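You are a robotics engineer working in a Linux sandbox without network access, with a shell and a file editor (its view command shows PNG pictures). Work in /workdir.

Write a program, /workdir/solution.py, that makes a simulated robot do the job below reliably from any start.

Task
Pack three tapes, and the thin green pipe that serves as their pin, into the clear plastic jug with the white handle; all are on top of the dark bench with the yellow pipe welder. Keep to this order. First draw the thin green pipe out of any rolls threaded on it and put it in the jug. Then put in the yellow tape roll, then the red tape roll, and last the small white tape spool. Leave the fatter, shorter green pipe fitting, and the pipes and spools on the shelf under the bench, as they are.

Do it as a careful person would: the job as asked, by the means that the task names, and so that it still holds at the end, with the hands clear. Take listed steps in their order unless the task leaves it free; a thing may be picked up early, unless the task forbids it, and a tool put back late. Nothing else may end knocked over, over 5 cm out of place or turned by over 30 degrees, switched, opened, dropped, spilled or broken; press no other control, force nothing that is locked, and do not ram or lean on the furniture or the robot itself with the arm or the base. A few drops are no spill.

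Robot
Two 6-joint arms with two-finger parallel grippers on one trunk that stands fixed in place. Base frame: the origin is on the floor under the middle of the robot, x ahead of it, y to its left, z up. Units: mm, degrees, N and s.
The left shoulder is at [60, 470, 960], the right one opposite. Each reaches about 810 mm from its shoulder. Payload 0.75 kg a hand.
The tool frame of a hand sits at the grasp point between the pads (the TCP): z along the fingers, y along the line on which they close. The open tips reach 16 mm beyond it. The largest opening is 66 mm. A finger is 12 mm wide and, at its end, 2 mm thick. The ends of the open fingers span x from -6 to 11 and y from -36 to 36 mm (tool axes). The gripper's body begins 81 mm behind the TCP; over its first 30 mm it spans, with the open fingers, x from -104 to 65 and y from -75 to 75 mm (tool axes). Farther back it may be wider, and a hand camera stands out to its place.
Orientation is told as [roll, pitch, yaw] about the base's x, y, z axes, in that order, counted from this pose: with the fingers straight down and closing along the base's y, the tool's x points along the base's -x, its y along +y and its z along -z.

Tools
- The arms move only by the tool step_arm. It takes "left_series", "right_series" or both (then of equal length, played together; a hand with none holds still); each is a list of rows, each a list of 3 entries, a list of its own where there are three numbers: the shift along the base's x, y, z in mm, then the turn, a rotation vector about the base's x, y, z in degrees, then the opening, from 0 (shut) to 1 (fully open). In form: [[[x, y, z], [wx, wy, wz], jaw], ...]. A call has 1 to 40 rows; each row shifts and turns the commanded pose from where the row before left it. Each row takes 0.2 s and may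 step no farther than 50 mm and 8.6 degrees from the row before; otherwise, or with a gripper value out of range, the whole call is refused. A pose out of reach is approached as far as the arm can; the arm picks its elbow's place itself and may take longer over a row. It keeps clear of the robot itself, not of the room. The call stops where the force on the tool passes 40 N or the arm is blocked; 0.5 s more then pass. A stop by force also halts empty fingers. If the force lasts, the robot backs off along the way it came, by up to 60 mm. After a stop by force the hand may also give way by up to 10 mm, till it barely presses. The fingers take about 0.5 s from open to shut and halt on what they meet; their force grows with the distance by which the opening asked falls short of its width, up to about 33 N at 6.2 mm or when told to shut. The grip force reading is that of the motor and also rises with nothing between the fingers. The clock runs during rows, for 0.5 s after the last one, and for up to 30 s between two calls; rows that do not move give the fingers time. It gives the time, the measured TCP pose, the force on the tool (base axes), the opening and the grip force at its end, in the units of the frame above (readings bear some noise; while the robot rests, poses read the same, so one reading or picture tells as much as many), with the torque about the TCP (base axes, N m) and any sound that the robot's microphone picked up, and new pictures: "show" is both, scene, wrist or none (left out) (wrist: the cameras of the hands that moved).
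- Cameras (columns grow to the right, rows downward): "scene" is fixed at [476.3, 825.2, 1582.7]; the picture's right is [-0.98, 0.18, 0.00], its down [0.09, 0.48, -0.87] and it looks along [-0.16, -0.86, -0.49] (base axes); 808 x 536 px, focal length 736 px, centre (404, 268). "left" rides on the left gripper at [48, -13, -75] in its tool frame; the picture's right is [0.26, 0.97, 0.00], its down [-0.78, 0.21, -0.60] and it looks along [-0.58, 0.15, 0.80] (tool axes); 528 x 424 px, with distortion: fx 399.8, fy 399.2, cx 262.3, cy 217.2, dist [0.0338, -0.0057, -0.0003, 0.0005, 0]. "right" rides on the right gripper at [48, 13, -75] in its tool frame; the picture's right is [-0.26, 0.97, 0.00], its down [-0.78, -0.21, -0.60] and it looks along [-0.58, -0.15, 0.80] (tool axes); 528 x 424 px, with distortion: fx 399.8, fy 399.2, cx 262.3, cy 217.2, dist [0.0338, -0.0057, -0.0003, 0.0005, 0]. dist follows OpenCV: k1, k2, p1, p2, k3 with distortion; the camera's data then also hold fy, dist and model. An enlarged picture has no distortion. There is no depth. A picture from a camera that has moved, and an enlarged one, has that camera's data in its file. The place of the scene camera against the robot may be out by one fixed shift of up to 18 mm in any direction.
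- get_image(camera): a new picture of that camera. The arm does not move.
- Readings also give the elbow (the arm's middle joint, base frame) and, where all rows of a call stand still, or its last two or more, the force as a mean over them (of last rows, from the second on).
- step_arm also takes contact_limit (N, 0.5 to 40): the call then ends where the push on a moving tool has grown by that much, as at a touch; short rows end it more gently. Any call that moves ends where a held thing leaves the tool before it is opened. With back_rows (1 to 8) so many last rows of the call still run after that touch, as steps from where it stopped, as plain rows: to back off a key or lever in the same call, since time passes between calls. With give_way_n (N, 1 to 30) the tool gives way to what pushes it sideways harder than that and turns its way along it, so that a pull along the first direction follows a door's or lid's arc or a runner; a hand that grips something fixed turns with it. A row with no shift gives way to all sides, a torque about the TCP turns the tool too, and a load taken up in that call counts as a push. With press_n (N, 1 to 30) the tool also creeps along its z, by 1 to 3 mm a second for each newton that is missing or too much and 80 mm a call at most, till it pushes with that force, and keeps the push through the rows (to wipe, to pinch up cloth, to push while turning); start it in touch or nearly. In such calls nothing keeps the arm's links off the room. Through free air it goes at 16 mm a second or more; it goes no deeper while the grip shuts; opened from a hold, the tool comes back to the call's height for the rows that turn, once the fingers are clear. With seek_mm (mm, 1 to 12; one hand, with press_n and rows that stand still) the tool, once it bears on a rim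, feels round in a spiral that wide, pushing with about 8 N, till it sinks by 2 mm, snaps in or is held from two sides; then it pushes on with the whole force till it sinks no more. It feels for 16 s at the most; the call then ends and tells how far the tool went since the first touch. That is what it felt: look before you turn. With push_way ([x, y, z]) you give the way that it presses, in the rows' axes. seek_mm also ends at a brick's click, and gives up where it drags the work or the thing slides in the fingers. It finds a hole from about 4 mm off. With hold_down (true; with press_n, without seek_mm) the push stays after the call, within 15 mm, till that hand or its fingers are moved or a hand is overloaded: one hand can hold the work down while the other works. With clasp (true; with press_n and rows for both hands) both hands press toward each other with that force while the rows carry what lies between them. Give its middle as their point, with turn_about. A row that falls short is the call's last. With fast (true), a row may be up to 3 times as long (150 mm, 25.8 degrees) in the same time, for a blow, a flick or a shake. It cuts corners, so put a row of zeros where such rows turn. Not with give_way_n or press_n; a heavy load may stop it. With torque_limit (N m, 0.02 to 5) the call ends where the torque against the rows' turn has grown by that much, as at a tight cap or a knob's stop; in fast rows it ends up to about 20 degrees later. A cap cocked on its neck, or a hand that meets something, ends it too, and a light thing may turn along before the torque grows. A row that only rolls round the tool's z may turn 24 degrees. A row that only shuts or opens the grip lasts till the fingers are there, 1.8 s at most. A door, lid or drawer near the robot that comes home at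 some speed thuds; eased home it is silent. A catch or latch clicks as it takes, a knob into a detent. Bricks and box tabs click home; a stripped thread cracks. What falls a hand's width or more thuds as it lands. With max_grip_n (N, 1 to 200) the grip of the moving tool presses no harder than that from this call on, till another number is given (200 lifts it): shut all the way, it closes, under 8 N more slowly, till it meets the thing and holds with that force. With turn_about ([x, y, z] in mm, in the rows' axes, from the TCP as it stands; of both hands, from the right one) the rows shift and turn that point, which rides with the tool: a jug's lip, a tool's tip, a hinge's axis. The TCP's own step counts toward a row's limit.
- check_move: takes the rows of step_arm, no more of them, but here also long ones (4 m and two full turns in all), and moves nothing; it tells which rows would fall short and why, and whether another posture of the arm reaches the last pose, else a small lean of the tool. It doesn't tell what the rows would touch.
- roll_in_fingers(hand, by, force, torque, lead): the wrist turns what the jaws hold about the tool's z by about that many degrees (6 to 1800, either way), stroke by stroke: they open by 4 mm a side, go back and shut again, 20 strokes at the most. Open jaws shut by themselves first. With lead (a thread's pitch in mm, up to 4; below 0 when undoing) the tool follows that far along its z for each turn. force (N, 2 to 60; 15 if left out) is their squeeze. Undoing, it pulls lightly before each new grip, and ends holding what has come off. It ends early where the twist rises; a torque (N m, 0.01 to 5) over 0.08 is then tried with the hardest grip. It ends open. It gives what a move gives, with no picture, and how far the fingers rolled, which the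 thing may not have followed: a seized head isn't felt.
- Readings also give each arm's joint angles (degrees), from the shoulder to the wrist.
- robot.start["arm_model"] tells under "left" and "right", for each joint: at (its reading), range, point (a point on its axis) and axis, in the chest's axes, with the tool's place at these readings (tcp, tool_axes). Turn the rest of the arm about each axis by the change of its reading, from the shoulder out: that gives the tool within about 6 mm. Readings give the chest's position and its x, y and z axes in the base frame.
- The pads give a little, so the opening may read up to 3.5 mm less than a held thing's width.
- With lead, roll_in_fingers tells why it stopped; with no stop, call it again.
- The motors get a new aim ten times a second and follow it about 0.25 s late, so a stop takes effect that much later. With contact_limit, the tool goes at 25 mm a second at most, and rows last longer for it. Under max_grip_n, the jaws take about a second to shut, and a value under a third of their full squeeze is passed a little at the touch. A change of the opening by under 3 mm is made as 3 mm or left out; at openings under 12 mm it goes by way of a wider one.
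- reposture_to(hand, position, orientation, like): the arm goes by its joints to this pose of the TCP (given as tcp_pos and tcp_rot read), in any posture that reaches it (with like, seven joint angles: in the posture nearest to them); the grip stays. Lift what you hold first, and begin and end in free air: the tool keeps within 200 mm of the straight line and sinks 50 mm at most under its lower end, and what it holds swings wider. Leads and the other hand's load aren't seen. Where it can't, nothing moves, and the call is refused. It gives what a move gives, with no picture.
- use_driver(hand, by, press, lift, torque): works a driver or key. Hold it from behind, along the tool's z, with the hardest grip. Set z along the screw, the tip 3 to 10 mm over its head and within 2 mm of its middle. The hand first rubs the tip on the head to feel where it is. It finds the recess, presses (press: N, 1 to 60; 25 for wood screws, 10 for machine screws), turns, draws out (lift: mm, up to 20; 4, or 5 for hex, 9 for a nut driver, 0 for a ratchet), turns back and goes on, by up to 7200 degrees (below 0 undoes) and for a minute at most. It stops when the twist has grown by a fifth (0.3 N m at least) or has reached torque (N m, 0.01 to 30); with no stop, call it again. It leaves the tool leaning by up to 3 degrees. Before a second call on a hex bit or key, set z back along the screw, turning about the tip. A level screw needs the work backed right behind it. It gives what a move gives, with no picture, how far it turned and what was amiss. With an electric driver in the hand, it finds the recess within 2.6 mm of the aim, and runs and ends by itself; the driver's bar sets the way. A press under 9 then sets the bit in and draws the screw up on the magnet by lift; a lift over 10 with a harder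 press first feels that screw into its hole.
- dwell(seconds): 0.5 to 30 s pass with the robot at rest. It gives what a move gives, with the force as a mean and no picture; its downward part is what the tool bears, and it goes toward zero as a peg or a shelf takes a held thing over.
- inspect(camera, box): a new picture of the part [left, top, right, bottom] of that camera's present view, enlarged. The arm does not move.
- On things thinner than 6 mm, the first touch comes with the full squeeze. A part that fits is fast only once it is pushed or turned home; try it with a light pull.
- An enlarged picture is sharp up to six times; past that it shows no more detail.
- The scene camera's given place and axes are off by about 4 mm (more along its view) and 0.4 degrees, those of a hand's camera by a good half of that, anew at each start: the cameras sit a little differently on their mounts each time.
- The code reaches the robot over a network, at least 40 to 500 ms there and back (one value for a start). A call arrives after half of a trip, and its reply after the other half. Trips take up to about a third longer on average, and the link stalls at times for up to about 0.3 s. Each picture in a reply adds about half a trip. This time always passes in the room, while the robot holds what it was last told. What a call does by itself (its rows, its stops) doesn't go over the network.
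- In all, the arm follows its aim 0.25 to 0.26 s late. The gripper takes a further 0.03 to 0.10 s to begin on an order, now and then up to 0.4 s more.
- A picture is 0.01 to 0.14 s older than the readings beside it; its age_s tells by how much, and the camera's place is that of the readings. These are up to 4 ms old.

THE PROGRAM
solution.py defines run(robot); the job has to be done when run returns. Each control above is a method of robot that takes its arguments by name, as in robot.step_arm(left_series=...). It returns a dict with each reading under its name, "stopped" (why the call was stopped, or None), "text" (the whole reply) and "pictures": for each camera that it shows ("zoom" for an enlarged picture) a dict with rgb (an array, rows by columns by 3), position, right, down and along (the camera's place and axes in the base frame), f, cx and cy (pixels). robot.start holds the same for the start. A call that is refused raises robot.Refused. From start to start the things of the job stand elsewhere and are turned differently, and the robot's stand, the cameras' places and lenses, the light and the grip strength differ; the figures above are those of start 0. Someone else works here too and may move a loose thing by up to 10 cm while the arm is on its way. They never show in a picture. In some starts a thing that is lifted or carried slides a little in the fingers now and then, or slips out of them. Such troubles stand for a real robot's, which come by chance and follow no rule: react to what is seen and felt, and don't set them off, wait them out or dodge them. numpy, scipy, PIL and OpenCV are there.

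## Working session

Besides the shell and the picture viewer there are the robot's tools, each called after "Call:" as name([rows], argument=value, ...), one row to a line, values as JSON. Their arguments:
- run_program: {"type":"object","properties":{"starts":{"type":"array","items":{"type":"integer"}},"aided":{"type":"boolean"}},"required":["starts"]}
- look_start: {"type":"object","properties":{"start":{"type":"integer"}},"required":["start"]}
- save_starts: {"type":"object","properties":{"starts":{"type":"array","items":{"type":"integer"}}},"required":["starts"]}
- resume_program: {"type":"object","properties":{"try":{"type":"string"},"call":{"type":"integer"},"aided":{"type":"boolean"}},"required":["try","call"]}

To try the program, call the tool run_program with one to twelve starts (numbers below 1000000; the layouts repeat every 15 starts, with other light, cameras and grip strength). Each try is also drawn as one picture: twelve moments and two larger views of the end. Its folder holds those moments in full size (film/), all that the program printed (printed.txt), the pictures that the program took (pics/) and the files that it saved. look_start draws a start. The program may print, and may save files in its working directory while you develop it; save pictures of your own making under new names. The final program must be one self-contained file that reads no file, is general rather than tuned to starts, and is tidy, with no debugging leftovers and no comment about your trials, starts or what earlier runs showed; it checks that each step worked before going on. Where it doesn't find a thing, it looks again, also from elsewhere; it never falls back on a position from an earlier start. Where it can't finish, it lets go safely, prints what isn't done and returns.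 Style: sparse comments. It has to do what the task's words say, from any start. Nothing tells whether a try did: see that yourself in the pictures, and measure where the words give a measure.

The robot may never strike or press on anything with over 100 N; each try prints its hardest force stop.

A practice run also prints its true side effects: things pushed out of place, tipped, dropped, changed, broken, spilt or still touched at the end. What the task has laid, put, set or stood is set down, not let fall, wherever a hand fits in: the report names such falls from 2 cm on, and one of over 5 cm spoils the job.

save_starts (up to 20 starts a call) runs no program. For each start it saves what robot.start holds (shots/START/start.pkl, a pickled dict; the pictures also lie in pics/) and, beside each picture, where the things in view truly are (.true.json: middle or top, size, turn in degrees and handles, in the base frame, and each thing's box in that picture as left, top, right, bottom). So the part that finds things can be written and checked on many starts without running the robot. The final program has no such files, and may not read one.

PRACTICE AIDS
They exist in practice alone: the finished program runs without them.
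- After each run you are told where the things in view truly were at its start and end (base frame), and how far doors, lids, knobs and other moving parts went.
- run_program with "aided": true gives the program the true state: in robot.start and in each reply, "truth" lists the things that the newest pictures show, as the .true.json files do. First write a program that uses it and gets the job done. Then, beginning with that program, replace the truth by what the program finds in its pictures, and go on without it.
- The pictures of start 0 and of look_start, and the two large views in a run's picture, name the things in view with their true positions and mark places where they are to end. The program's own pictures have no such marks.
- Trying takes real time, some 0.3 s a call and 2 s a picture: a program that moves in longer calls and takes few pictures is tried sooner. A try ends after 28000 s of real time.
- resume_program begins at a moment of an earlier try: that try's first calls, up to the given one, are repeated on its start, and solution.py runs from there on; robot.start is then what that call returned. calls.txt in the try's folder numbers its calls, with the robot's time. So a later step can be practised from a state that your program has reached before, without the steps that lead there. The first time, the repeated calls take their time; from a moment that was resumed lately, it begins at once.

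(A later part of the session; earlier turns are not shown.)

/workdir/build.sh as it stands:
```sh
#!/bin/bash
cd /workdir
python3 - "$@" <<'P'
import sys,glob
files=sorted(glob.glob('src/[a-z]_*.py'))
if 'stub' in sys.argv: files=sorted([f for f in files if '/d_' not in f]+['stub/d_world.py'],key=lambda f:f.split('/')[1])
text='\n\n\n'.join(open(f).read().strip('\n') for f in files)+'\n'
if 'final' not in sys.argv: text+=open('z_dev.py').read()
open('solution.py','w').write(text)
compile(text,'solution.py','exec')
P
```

Call:
run_program(starts=[8,12], aided=true)

```text
start 8: the program ran to its end; ended at 0 s after 0 calls; force stops 0; side effects: none; picture: runs/008_start8/film.png
truly, at the start (base frame, mm): short water pipe middle [388.0, -140.0, 915.0], turned -90.0 degrees; plastic jug middle [370.0, 59.0, 935.0], turned 95.0 degrees; insulating tape middle [390.0, -140.0, 904.0], turned 90.0 degrees; insulating tape middle [390.0, -140.0, 885.0], turned 90.0 degrees; thread tape middle [388.0, -140.0, 868.0], turned 90.0 degrees; pipe socket fitting middle [438.0, -300.0, 908.0], turned -90.0 degrees; plumbing rag middle [362.0, -499.0, 869.0], its own corners [[361.0, -448.0, 861.0], [358.0, -454.0, 862.0], [337.0, -464.0, 861.0], [325.0, -457.0, 861.0]], 28% lying open
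truly, at the end (base frame, mm): short water pipe middle [388.0, -140.0, 915.0], turned -90.0 degrees; plastic jug middle [370.0, 59.0, 935.0], turned 95.0 degrees; insulating tape middle [390.0, -140.0, 904.0], turned 90.0 degrees; insulating tape middle [390.0, -140.0, 885.0], turned 90.0 degrees; thread tape middle [388.0, -140.0, 868.0], turned 90.0 degrees; pipe socket fitting middle [438.0, -300.0, 908.0], turned -90.0 degrees; plumbing rag middle [362.0, -499.0, 869.0], its own corners [[361.0, -448.0, 861.0], [358.0, -454.0, 862.0], [337.0, -464.0, 861.0], [325.0, -457.0, 861.0]], 28% lying open
APES)
    ~~~~~~~~~~~~~~~^^^^^^^^
  File "solution.py", line 329, in take_truth
    T = truth(self.reply)
  File "solution.py", line 364, in truth
    R = rotation([0, 0, t["yaw"]]) @ rotation([0, t.get("tilt", 0) if t.get("tilt", 0) > 10 else 0, 0])
                        ~^^^^^^^
KeyError: 'yaw'

start 12: the program ran to its end; ended at 3 s after 2 calls; force stops 0; side effects: none; picture: runs/008_start12/film.png
truly, at the start (base frame, mm): short water pipe middle [439.0, -140.0, 915.0], turned -90.0 degrees; plastic jug middle [427.0, 169.0, 935.0], turned -3.0 degrees; insulating tape middle [440.0, -140.0, 904.0], turned 90.0 degrees; insulating tape middle [440.0, -140.0, 885.0], turned 90.0 degrees; thread tape middle [438.0, -140.0, 868.0], turned 90.0 degrees; pipe socket fitting middle [488.0, -300.0, 908.0], turned -90.0 degrees
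truly, at the end (base frame, mm): short water pipe middle [439.0, -140.0, 915.0], turned -90.0 degrees; plastic jug middle [427.0, 169.0, 935.0], turned -3.0 degrees; insulating tape middle [440.0, -140.0, 904.0], turned 90.0 degrees; insulating tape middle [440.0, -140.0, 885.0], turned 90.0 degrees; thread tape middle [438.0, -140.0, 868.0], turned 90.0 degrees; pipe socket fitting middle [488.0, -300.0, 908.0], turned -90.0 degrees; pipe welder switch middle [550.0, 75.0, 903.0], turned to -0.0 degrees (shut 0.0, open 50.0)
truly, parts that move: pipe welder switch turns from 0 (shut) to 50 (open) degrees: -0 at the start, -0 to -0 on the way, -0 at the end
           ~~~~~~~~~~~~~~~^^^^^^^
  File "solution.py", line 329, in take_truth
    T = truth(self.reply)
  File "solution.py", line 364, in truth
    R = rotation([0, 0, t["yaw"]]) @ rotation([0, t.get("tilt", 0) if t.get("tilt", 0) > 10 else 0, 0])
                        ~^^^^^^^
KeyError: 'yaw'
```

```bash
cd /workdir && sed -i 's/R = rotation(\[0, 0, t\["yaw"\]\]) @/R = rotation([0, 0, t.get("yaw", 0)]) @/' stub/d_world.py && ./build.sh stub
```

```text
(no output)
```

Call:
run_program(starts=[8,12], aided=true)

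```text
start 8: the program ran to its end; ended at 28 s after 22 calls; force stops 1, the hardest at 40 N; side effects: insulating tape is still touched; picture: runs/009_start8/film.png
truly, at the start (base frame, mm): short water pipe middle [388.0, -140.0, 915.0], turned -90.0 degrees; plastic jug middle [370.0, 59.0, 935.0], turned 95.0 degrees; insulating tape middle [390.0, -140.0, 904.0], turned 90.0 degrees; insulating tape middle [390.0, -140.0, 885.0], turned 90.0 degrees; thread tape middle [388.0, -140.0, 868.0], turned 90.0 degrees; pipe socket fitting middle [438.0, -300.0, 908.0], turned -90.0 degrees; plumbing rag middle [362.0, -499.0, 869.0], its own corners [[361.0, -448.0, 861.0], [358.0, -454.0, 862.0], [337.0, -464.0, 861.0], [325.0, -457.0, 861.0]], 28% lying open
truly, at the end (base frame, mm): short water pipe middle [396.0, -139.0, 916.0], turned -87.0 degrees; plastic jug middle [370.0, 59.0, 935.0], turned 95.0 degrees; insulating tape middle [400.0, -139.0, 906.0], turned 94.0 degrees; insulating tape middle [400.0, -140.0, 887.0], turned 94.0 degrees; thread tape middle [394.0, -141.0, 869.0], turned 93.0 degrees; pipe socket fitting middle [438.0, -300.0, 908.0], turned -90.0 degrees; pipe welder middle [558.0, -50.0, 906.0], turned -90.0 degrees; pipe welder switch middle [500.0, 75.0, 903.0], turned to -0.0 degrees (shut 0.0, open 50.0); plumbing rag middle [362.0, -499.0, 869.0], its own corners [[361.0, -448.0, 861.0], [358.0, -454.0, 862.0], [337.0, -464.0, 861.0], [325.0, -457.0, 861.0]], 28% lying open; pipe welder cord middle [697.0, 156.0, 877.0]
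truly, parts that move: pipe welder switch turns from 0 (shut) to 50 (open) degrees: -0 at the start, -0 to -0 on the way, -0 at the end
nd
    raise Setback(f"the {self.side} arm was stopped: {stopped}")
<run_path>.Setback: the right arm was stopped: stopped in row 4 (right hand): the force on the tool passed its limit at 40 N (the readings are from after the stop) (hand on the other arm); the commanded pose is now the measured one

start 12: the program ran to its end; ended at 199 s after 160 calls; force stops 0; side effects: none; picture: runs/009_start12/film.png
truly, at the start (base frame, mm): short water pipe middle [439.0, -140.0, 915.0], turned -90.0 degrees; plastic jug middle [427.0, 169.0, 935.0], turned -3.0 degrees; insulating tape middle [440.0, -140.0, 904.0], turned 90.0 degrees; insulating tape middle [440.0, -140.0, 885.0], turned 90.0 degrees; thread tape middle [438.0, -140.0, 868.0], turned 90.0 degrees; pipe socket fitting middle [488.0, -300.0, 908.0], turned -90.0 degrees
truly, at the end (base frame, mm): short water pipe middle [406.0, 169.0, 903.0], turned -11.0 degrees; plastic jug middle [425.0, 168.0, 935.0], turned -2.0 degrees; insulating tape middle [410.0, 141.0, 894.0], turned 9.0 degrees; insulating tape middle [407.0, 199.0, 895.0], turned 175.0 degrees; thread tape middle [370.0, 167.0, 924.0], turned 87.0 degrees; pipe welder switch middle [550.0, 75.0, 903.0], turned to -0.0 degrees (shut 0.0, open 50.0); pipe socket fitting middle [488.0, -300.0, 908.0], turned -90.0 degrees; pipe welder middle [608.0, -50.0, 906.0], turned -90.0 degrees
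truly, parts that move: pipe welder switch turns from 0 (shut) to 50 (open) degrees: -0 at the start, -0 to -0 on the way, -0 at the end
```

View /workdir/runs/009_start12/film.png

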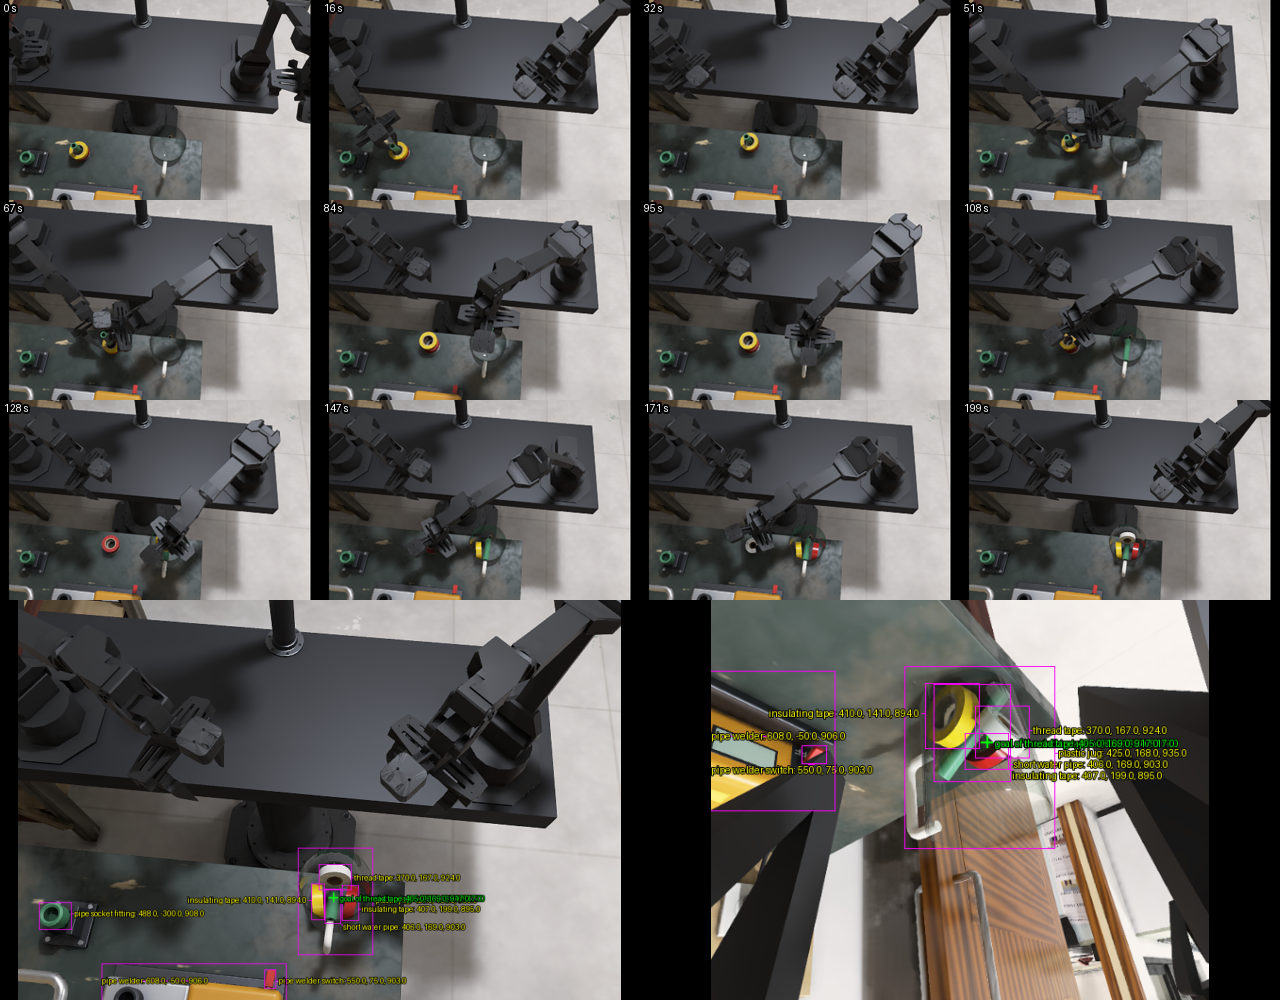

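```bash
cd /workdir && cut -c1-170 runs/009_start8/log.txt | grep -v "^  File\|^    [a-z~]" | head -50; cut -c1-150 runs/009_start12/log.txt | sed -n 10,150p
```

```text
watch left [371.9  37.1 935. ]
travel left [ 274.6  172.2 1109.5] R(-54,15)
    1 l 3.8 15 [ -26.5 -298.   -83.7] -> [ 270.2  174.3 1104.6] [ -0.2 -15.3 -53.9] F [-5.  8. -6.] w 65.9 
settle left [ 274.6  172.2 1109.5] R(-54,15) 6 2
    2 l 4.7 1 [ 4.4 -2.1  4.9] -> [ 274.3  170.6 1110.5] [  0.2 -16.3 -54.5] F [ -7.   9. -10.] w 65.9 
    3 get_image {'camera': 'left'} P388,-140,915/0 J370,59,935/0 T390,-140,904/0 T390,-140,885/0 W388,-140,868/0
watch right [ 388. -140.  915.]
travel right [ 270.6 -258.1 1089.5] R(45,15)
    4 r 7.2 9 [ -10.   -41.7 -107.5] -> [ 269.9 -257.7 1087.8] [  0.5 -15.   44.9] F [8. 9. 8.] w 65.9 
settle right [ 270.6 -258.1 1089.5] R(45,15) 6 2
    5 get_image {'camera': 'right'} P388,-140,915/0 J370,59,935/0 T390,-140,904/0 T390,-140,885/0 W388,-140,868/0
arrangement
 => arrangement (right [0. 0. 0.])
draw_pipe right left
approach left yellow <lambda>
travel left [ 346.3 -122.2  956.5] R(-22,65)
    6 l 13.4 21 [  71.1 -293.1 -154.3] -> [ 348.8 -120.   955.7] [  0.7 -66.5 -22.9] F [ 2. -5.  5.] w 43.9 
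settle left [ 346.3 -122.2  956.5] R(-22,65) 6 2
    7 get_image {'camera': 'left'} P388,-140,915/0 J370,59,935/0 T390,-140,904/0 T390,-140,885/0 W388,-140,868/0
settle left [ 381.7 -136.9  949.4] R(-22,65) 2.5 3
    8 l 14.9 4 [ 32.9 -16.9  -6.3] -> [ 378.4 -135.2  944.4] [  2.4 -65.6 -24.6] F [-8. 24.  0.] w 43.9 
    9 l 15.7 1 [ 3.3 -1.7  5. ] -> [ 381.9 -139.   949.6] [  0.2 -66.  -22.9] F [-8. 24.  1.] w 43.9 
    10 get_image {'camera': 'left'} P388,-140,915/0 J370,59,935/0 T390,-140,904/0 T390,-140,885/0 W388,-140,868/0
    11 l 16.8 2 [ -0.2   2.1 -11.2] -> [ 382.  -139.2  943.1] [ -1.9 -66.3 -20.9] F [ 2. -6.  5.] w 43.9 
settle left [ 381.7 -136.9  927.4] R(-22,65) 2 3
    12 l 17.8 2 [ -0.3   2.3 -15.7] -> [ 382.1 -137.2  932.1] [ -0.8 -66.4 -21.8] F [ 2. -9.  6.] w 43.9 
    13 l 18.6 1 [-0.4  0.3 -4.7] -> [ 382.  -137.1  931.8] [ -0.6 -66.6 -22. ] F [-0.  0.  7.] w 43.9 
    14 l 19.4 1 [-0.3  0.2 -4.4] -> [ 381.8 -137.3  931.6] [ -0.3 -66.5 -22.3] F [-2.  4.  9.] w 43.9 
 => approach ([ 381.7 -136.9  927.4] R(-22,65))
    15 l 21.5 5 [  0.   0. -25.] -> [ 383.3 -139.9  930.6] [  1.3 -68.3 -24.5] F [-2. -4. 18.] w 43.9 
pick right pipe
approach right pipe grasps
travel right [ 374.7 -163.  1010.7] R(59,35)
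    16 r 23.7 8 [105.5  96.3 -76.2] -> [ 370.1 -164.4 1014.2] [  0.2 -35.6  60. ] F [-6. -4.  1.] w 43.9 
settle right [ 374.7 -163.  1010.7] R(59,35) 6 2
    17 get_image {'camera': 'right'} P391,-142,915/0 J370,59,935/0 T392,-142,904/0 T392,-142,885/0 W390,-142,868/0
settle right [ 389.8 -144.1  986.3] R(59,35) 2.5 3
    18 r 25.2 4 [ 19.7  20.3 -27.9] -> [ 392.4 -147.   997.3] [ -0.1 -35.9  60.2] F [-12. -19.   8.] w 43.9 
    19 r 26.2 2 [ -2.6   2.9 -11. ] -> [ 396.3 -145.5  998.5] [ -0.6 -36.8  59.5] F [ -1. -14.  21.] w 43.9 
    20 r 27.1 2 [ -6.5   1.4 -12.2] -> [ 395.9 -145.9  996.4] [  0.4 -36.7  57.8] F [  5. -16.  32.] w 43.9 
    21 get_image {'camera': 'right'} P394,-140,915/2 J370,59,935/0 T399,-139,905/4 T398,-141,886/4 W393,-142,868/2
    22 r 28.5 4 [ -3.1   3.8 -21.1] -> [ 396.2 -146.   996. ] [  0.6 -37.   57.6] F [-3. -3. -2.] w 43.9 stopped in row 4 (right hand): the force on the tool passed its l
SETBACK in approach the right arm was stopped: stopped in row 4 (right hand): the force on the tool passed its limit at 40 N (the readings are from after the stop) (hand 
SETBACK in pick the right arm was stopped: stopped in row 4 (right hand): the force on the tool passed its limit at 40 N (the readings are from after the stop) (hand on t
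SETBACK in draw_pipe the right arm was stopped: stopped in row 4 (right hand): the force on the tool passed its limit at 40 N (the readings are from after the stop) (hand
Traceback (most recent call last):
<run_path>.Setback: the right arm was stopped: stopped in row 4 (right hand): the force on the tool passed its limit at 40 N (the readings are from after the stop) (hand 
    4 get_image {'camera': 'right'} P439,-140,915/0 J427,169,935/0 T440,-140,904/0 T440,-140,885/0 W438,-140,868/0
arrangement
 => arrangement (left [-45. 105.  -0.])
shift pipe [-45. 105.  -0.] (yellow red white)
approach right pipe <lambda>
travel right [ 420.2 -158.8 1010.7] R(45,35)
    5 r 9.7 8 [104.6  88.7 -74.5] -> [ 414.4 -164.1 1017.7] [ -0.1 -36.1  45.2] F [-2.  0.  4.] w 43.9 
settle right [ 420.2 -158.8 1010.7] R(45,35) 6 2
    6 r 10.9 2 [ 5.8  5.3 -7. ] -> [ 419.4 -159.9 1005.9] [  0.2 -35.   45. ] F [-10.  -9.  -5.] w 43.9 
    7 get_image {'camera': 'right'} P439,-140,915/0 J427,169,935/0 T440,-140,904/0 T440,-140,885/0 W438,-140,868/0
settle right [ 437.3 -141.7  986.3] R(45,35) 2.5 3
    8 r 12.7 4 [ 17.9  18.2 -19.6] -> [ 437.1 -143.8  985.8] [  0.2 -34.4  45. ] F [-10. -10.  -1.] w 43.9 
    9 get_image {'camera': 'right'} P439,-140,915/0 J427,169,935/0 T440,-140,904/0 T440,-140,885/0 W438,-140,868/0
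    10 r 14.1 2 [  0.2   2.1 -10.5] -> [ 440.1 -138.7  980.7] [  0.  -35.8  44.7] F [2. 1. 6.] w 43.9 
settle right [ 437.3 -141.7  964.3] R(45,35) 2 3
    11 r 15.1 2 [ -2.8  -3.  -16.4] -> [ 436.1 -141.3  963.5] [  0.  -35.1  45.2] F [0. 2. 6.] w 43.9 
 => approach ([ 437.3 -141.7  964.3] R(45,35))
    12 r 16.4 2 [0. 0. 0.] -> [ 436.  -141.9  962.4] [ -0.3 -35.   45.4] F [ 1. -0.  6.] w 18.3 
settle right [ 437.3 -141.7  980.3] R(45,35) 4 3
    13 r 17.5 2 [ 1.3  0.2 17.9] -> [ 435.2 -141.9  968.3] [  0.3 -33.6  44.8] F [-8. -6. -6.] w 18.1 
    14 r 18.6 2 [ 2.1  0.2 12. ] -> [ 437.7 -141.1  973.3] [  0.3 -33.9  44.8] F [-3. -1. -7.] w 18.1 
    15 r 19.5 1 [-0.4 -0.6  7. ] -> [ 439.  -141.1  976.9] [  0.  -34.5  45.1] F [ 7.  5. -5.] w 18.1 
travel right [392.3 -36.7 980.3] R(45,35) (bench)
    16 r 21.5 6 [-46.7 104.4   3.4] -> [392.7 -40.1 997.8] [ -0.5 -37.5  44.9] F [ -9. -14.  -4.] w 18.1 
settle right [392.3 -36.7 980.3] R(45,35) 6 2
    17 r 22.6 2 [ -0.4   3.4 -17.5] -> [391.1 -35.2 981. ] [  0.  -34.9  45.2] F [-10. -13.  -4.] w 18.1 
    18 r 23.8 3 [  1.2  -1.5 -10.7] -> [393.3 -33.8 974.3] [  0.1 -35.4  45.2] F [1. 2. 6.] w 18.1 
settle right [392.3 -36.7 962.3] R(45,35) 2.5 3
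    19 r 24.9 2 [ -1.   -2.9 -12. ] -> [393.2 -37.6 963.4] [ -0.4 -35.2  44.7] F [3. 3. 8.] w 18.1 
let_go right 44
    20 r 27.0 2 [0. 0. 0.] -> [393.3 -37.5 963.4] [ -0.5 -35.3  44.7] F [ 0. -2. -0.] w 44.2 
settle right [ 392.3  -36.7 1004.3] R(45,35) 8 2
    21 r 28.7 5 [-1.   0.8 40.9] -> [390.9 -37.9 978.6] [ -0.3 -32.3  45.6] F [-1.  1. -8.] w 44.2 
    22 r 30.0 3 [ 1.4  1.2 25.7] -> [ 393.6  -36.  1004. ] [  0.1 -34.8  44.9] F [ 1.  0. -8.] w 44.2 
watch right [395.3 -36.  914.1]
travel right [ 293.5 -167.7 1088.6] R(52,15)
    23 r 32.5 9 [-100.1 -131.7   84.6] -> [ 297.4 -162.4 1103.3] [  0.2 -17.5  52. ] F [5. 9. 0.] w 66.0 
settle right [ 293.5 -167.7 1088.6] R(52,15) 6 2
    24 r 33.6 2 [ -3.9  -5.3 -14.7] -> [ 293.3 -168.8 1092. ] [  0.3 -15.8  52. ] F [10. 12.  7.] w 66.0 
    25 get_image {'camera': 'right'} P397,-38,915/0 J427,169,935/0 T398,-38,904/0 T398,-38,885/0 W397,-38,868/0
draw_pipe left right
approach right yellow <lambda>
travel right [364.7 -70.9 956.5] R(45,66)
    26 r 36.5 9 [  71.4   97.9 -135.5] -> [349.  -93.7 994.3] [ -1.1 -57.8  47.1] F [0. 1. 3.] w 43.9 
settle right [364.7 -70.9 956.5] R(45,66) 6 2
    27 r 38.2 5 [ 15.7  22.8 -37.8] -> [361.1 -70.5 953.2] [ -0.2 -65.5  45.7] F [ 2. -0.  7.] w 43.9 
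    28 get_image {'camera': 'right'} P397,-38,915/0 J427,169,935/0 T398,-38,904/0 T398,-38,885/0 W397,-38,868/0
settle right [391.9 -43.8 949.4] R(45,66) 2.5 3
    29 r 40.1 5 [30.8 26.7 -3.8] -> [387.8 -46.5 945.3] [ -0.2 -65.8  45.4] F [ -9. -10.   3.] w 43.9 
    30 r 41.0 1 [4.1 2.7 4.1] -> [392.4 -42.4 950.2] [ -0.3 -65.8  45.1] F [ -9. -10.   1.] w 43.9 
    31 get_image {'camera': 'right'} P397,-38,915/0 J427,169,935/0 T398,-38,904/0 T398,-38,885/0 W397,-38,868/0
    32 r 42.3 2 [ -0.5  -1.4 -11.8] -> [394.1 -40.5 942.2] [  0.3 -66.6  44.7] F [1. 3. 7.] w 43.9 
settle right [391.9 -43.8 927.4] R(45,66) 2 3
    33 r 43.4 2 [ -2.2  -3.3 -14.8] -> [392.1 -43.8 930. ] [  0.9 -66.5  44.3] F [1. 2. 8.] w 43.9 
    34 r 44.3 1 [-0.2 -0.  -2.6] -> [392.1 -44.  930. ] [  0.7 -66.5  43.8] F [-5. -5.  5.] w 44.2 
    35 r 45.1 1 [-0.2  0.2 -2.6] -> [392.6 -43.4 929.9] [  0.6 -66.2  44.5] F [-6. -5.  8.] w 43.9 
 => approach ([391.9 -43.8 927.4] R(45,66))
    36 r 46.8 5 [  0.   0. -25.] -> [395.7 -39.5 929.1] [  2.7 -68.9  42.6] F [-6. -6. 25.] w 43.9 
pick left pipe
approach left pipe grasps
travel left [ 388.3   -5.4 1005.4] R(-75,45)
    37 l 50.9 17 [ 109.  -286.1 -104.3] -> [ 389.4   -4.9 1005.4] [  0.  -45.1 -74.9] F [ 3. -2.  6.] w 43.9 
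settle left [ 388.3   -5.4 1005.4] R(-75,45) 6 2
    38 get_image {'camera': 'left'} P401,-35,915/0 J427,169,935/0 T404,-33,904/0 T403,-35,885/0 W401,-35,868/0
settle left [400.  -31.1 985.7] R(-75,45) 2.5 3
    39 l 52.7 4 [ 10.6 -26.2 -19.7] -> [397.2 -27.8 978.8] [ -0.7 -44.3 -74.5] F [-12.  16.  -2.] w 43.9 
    40 l 53.6 1 [ 2.8 -3.3  6.9] -> [399.7 -31.  984.1] [  0.3 -44.8 -75.2] F [-12.  16.  -2.] w 43.9 
    41 get_image {'camera': 'left'} P401,-35,915/0 J427,169,935/0 T404,-33,904/0 T403,-34,885/0 W401,-35,868/0
    42 l 54.9 2 [ 0.3 -0.1 -9.4] -> [401.6 -35.2 980.6] [  0.6 -45.8 -75.5] F [1. 1. 5.] w 43.9 
settle left [400.  -31.1 963.7] R(-75,45) 2 3
    43 l 56.0 2 [ -1.6   4.1 -16.9] -> [398.7 -33.6 964.4] [ -0.3 -45.2 -75.1] F [ 3. -4.  7.] w 43.9 
    44 l 56.9 1 [ 1.3  2.5 -0.7] -> [399.4 -31.7 961.4] [  0.  -44.7 -75.1] F [ 4. -4.  6.] w 43.9 
    45 l 57.7 1 [0.6 0.6 2.3] -> [399.1 -30.2 959.1] [ -0.6 -44.6 -74.5] F [ 5. -8.  5.] w 43.9 
 => approach ([400.  -31.1 963.7] R(-75,45))
    46 l 59.0 2 [0. 0. 0.] -> [399.3 -30.1 958.9] [ -0.6 -44.6 -74.4] F [ 4. -4.  5.] w 18.1 
    47 l 59.9 1 [0. 0. 6.] -> [399.3 -29.9 959. ] [ -0.7 -44.5 -74.2] F [-3.  3. -4.] w 18.1 
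    47 r 59.9 1 [ 0.  0. -3.] -> [397.  -38.9 929.2] [  3.5 -69.3  41.7] F [-5. -5. 26.] w 43.9 
    48 l 60.8 1 [ 0.  -0.1  6. ] -> [399.2 -28.6 959.4] [ -0.8 -43.8 -74.3] F [-7.  7. -7.] w 18.1 
    48 r 60.8 1 [ 0.  0. -3.] -> [396.6 -38.3 929.3] [  3.6 -69.7  41.6] F [-4. -5. 28.] w 44.1 
    49 l 61.7 1 [ 0.1 -0.8  6. ] -> [399.1 -27.2 959.5] [ -0.7 -43.  -74.4] F [-11.  10. -12.] w 18.1 
    49 r 61.7 1 [ 0.  0. -3.] -> [396.4 -37.1 929.5] [  4.1 -70.   41.4] F [-6. -6. 30.] w 44.2 
    50 l 62.6 1 [ 0.1 -1.5  6. ] -> [399.3 -26.3 960.3] [ -0.8 -42.1 -74.5] F [-16.  18. -17.] w 18.1 
    50 r 62.6 1 [ 0.  0. -3.] -> [396.2 -36.1 929.4] [  4.4 -70.4  41.2] F [-5. -4. 32.] w 44.4 
    51 l 63.4 1 [ 0.  -1.9  6. ] -> [399.7 -26.5 963.6] [ -0.9 -41.6 -74.4] F [-15.  19. -16.] w 18.1 
    51 r 63.4 1 [ 0.  0. -3.] -> [396.5 -35.7 929.2] [  5.  -70.7  40.5] F [-6. -5. 32.] w 44.2 
    52 l 64.3 1 [-0.2 -1.8  6. ] -> [400.9 -26.8 968.4] [ -1.  -41.3 -74.1] F [-17.  23. -16.] w 18.1 
    52 r 64.3 1 [ 0.  0. -3.] -> [397.1 -35.3 928.9] [  5.5 -71.1  40.1] F [-6. -6. 34.] w 44.1 
    53 l 65.2 1 [-0.8 -1.7  6. ] -> [402.2 -32.7 980.5] [ -1.2 -42.4 -73.6] F [-5.  7. -9.] w 18.1 
    53 r 65.2 1 [ 0.  0. -3.] -> [398.  -36.  928.7] [  5.9 -71.4  39.6] F [-8. -9. 36.] w 43.9 
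    54 l 66.9 5 [-2.9  2.6 33.4] -> [ 401.3  -32.  1008.4] [ -1.3 -42.  -73.5] F [  0.   2. -10.] w 18.1 
    55 l 68.8 6 [-2.   1.9 50.5] -> [ 398.4  -35.3 1060.1] [ -1.9 -42.6 -73.5] F [ -1.   2. -10.] w 18.1 
    56 get_image {'camera': 'scene'} P399,-39,1017/2 J427,169,935/0 T407,-29,904/0 T406,-31,885/0 W403,-32,868/0
    57 get_image {'camera': 'right'} P399,-39,1017/2 J427,169,935/0 T407,-29,904/0 T406,-31,885/0 W403,-32,868/0
    58 r 71.2 6 [ 0.  0. 46.] -> [395.  -42.1 929.8] [  0.8 -66.7  44.3] F [ 7. 10.  5.] w 44.1 
settle right [391.9 -43.8 949.4] R(45,66) 6 2
    59 r 72.4 2 [-3.1 -1.7 19.6] -> [390.7 -47.8 930.5] [ -2.1 -63.6  47. ] F [ 7.  8. -5.] w 43.9 
    60 r 73.5 2 [ 1.2  4.  18.9] -> [388.9 -47.3 938.2] [ -0.7 -64.1  45.7] F [ 3.  4. -9.] w 43.9 
    61 r 75.2 5 [-35.8 -35.3  38.6] -> [358.8 -77.5 985.1] [ -0.1 -67.   45.1] F [ 9. 12. -6.] w 43.9 
    62 get_image {'camera': 'right'} P400,-39,1021/2 J427,169,935/0 T395,-42,904/0 T400,-37,885/0 W403,-33,868/0
watch right [405.  170.2 935. ]
travel right [ 289.5  -44.2 1112.3] R(61,25)
    63 r 78.2 8 [-69.3  33.3 127.2] -> [ 287.5  -46.7 1122.3] [  0.2 -27.5  61. ] F [ -8. -13. -10.] w 66.0 
settle right [ 289.5  -44.2 1112.3] R(61,25) 6 2
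    64 r 79.2 2 [  2.    2.5 -10. ] -> [ 287.1  -44.2 1114.4] [  0.2 -25.7  62. ] F [ -7. -12.  -7.] w 66.0 
put_in_jug left pipe
travel left [ 419.9  169.8 1131.6] R(0,14)
    65 l 84.5 18 [ 21.5 205.4  64.1] -> [ 421.   167.1 1140.2] [  3.2 -15.9  -2.5] F [ 20. -22.  15.] w 18.1 
settle left [ 419.9  169.8 1131.6] R(0,14) 6 2
    66 l 85.3 1 [-1.1  2.7 -8.6] -> [ 419.4  169.5 1131.9] [  0.1 -15.1  -1.1] F [ 18. -18.  14.] w 18.1 
    67 get_image {'camera': 'left'} P401,172,1087/30 J427,169,935/0 T395,-42,904/0 T400,-37,885/0 W403,-33,868/0
    68 get_image {'camera': 'right'} P401,172,1087/30 J427,169,935/0 T395,-42,904/0 T400,-37,885/0 W403,-33,868/0
settle left [ 419.9  169.8 1131.6] R(0,14) 3 2
    69 l 87.2 3 [  0.5   0.3 -23.1] -> [ 419.9  170.7 1109.9] [ -0.1 -15.1  -0.9] F [ 17. -18.  12.] w 18.1 
    70 l 88.5 3 [ -0.   -0.9 -23.9] -> [ 420.4  170.  1084.9] [ -0.2 -14.9  -0.8] F [ 18. -17.  10.] w 18.1 
    71 l 89.8 3 [ -0.5  -0.2 -21.7] -> [ 419.2  171.  1063.7] [ -0.2 -14.8  -0.9] F [ 17. -17.   9.] w 18.1 
    72 l 91.0 3 [  0.7  -1.2 -23.3] -> [ 419.7  171.4 1042.3] [  0.1 -15.1  -0.9] F [ 16. -14.   6.] w 18.1 
    73 l 92.3 3 [  0.2  -1.6 -24.7] -> [ 418.8  170.5 1019.9] [ -0.1 -15.4  -0.8] F [ 13. -12.   5.] w 18.1 
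    74 l 93.6 3 [  1.1  -0.7 -25.1] -> [ 417.5  170.9 1001.2] [ -0.5 -15.5  -0.9] F [ 9. -8.  6.] w 18.1 
    75 l 94.9 3 [  2.4  -1.1 -29.2] -> [417.9 170.3 980.2] [ -1.  -15.8  -1. ] F [-0. -1.  6.] w 18.1 
settle left [419.9 169.8 972. ] R(0,14) 4 1
    76 l 95.8 1 [ 2.  -0.5 -8.2] -> [418.7 170.5 967.9] [  0.1 -14.7  -1. ] F [-9.  8. -1.] w 18.1 
    77 get_image {'camera': 'left'} P400,173,924/31 J427,169,935/0 T395,-42,904/0 T400,-37,885/0 W403,-33,868/0
    78 get_image {'camera': 'scene'} P400,173,924/31 J427,169,935/0 T395,-42,904/0 T400,-37,885/0 W403,-33,868/0
let_go left 28.1
    79 l 98.4 2 [0. 0. 0.] -> [418.8 170.7 967.6] [  0.1 -14.7  -1. ] F [ 2. -3.  2.] w 28.1 
    80 l 99.5 2 [0. 0. 0.] -> [418.8 170.7 967.6] [  0.1 -14.7  -1. ] F [ 3. -3.  3.] w 28.1 
    81 l 101.0 4 [ 1.1 -0.9 39.4] -> [420.7 170.3 995.8] [  1.  -13.9  -1.3] F [-8.  7. -8.] w 28.1 
settle left [ 419.9  169.8 1032. ] R(0,14) 10 1
    82 l 102.4 4 [-0.8 -0.5 36.2] -> [ 421.6  168.5 1023.7] [  0.9 -14.3  -0.9] F [  1.   1. -10.] w 28.1 
    83 get_image {'camera': 'left'} P408,169,903/55 J427,169,935/0 T395,-42,904/0 T400,-37,885/0 W403,-33,868/0
pick left yellow
approach left yellow grasps
travel left [401.5 -15.2 968.5] R(-45,20)
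    84 l 107.0 18 [ -20.1 -183.7  -55.2] -> [402.2 -11.  983.8] [ -1.9 -20.8 -44.1] F [-13.  21.  -4.] w 38.1 
settle left [401.5 -15.2 968.5] R(-45,20) 6 2
    85 l 108.3 2 [ -0.7  -4.2 -15.3] -> [401.8 -15.8 968.7] [  0.  -20.2 -45.5] F [-15.  22.  -5.] w 38.1 
    86 get_image {'camera': 'left'} P408,169,903/55 J427,169,935/0 T395,-42,904/0 T400,-37,885/0 W403,-33,868/0
settle left [411.6 -25.4 939. ] R(-45,20) 2.5 3
    87 l 110.1 4 [  9.8  -9.6 -29.7] -> [408.3 -25.7 939. ] [ -0.1 -19.9 -45.3] F [-16.  22.  -3.] w 38.1 
    88 l 111.0 1 [ 3.3  0.3 -0. ] -> [411.8 -26.7 939.7] [ -0.1 -20.  -45.1] F [-17.  24.  -5.] w 38.1 
    89 get_image {'camera': 'left'} P408,169,903/55 J427,169,935/0 T395,-42,904/0 T400,-37,885/0 W403,-33,868/0
```

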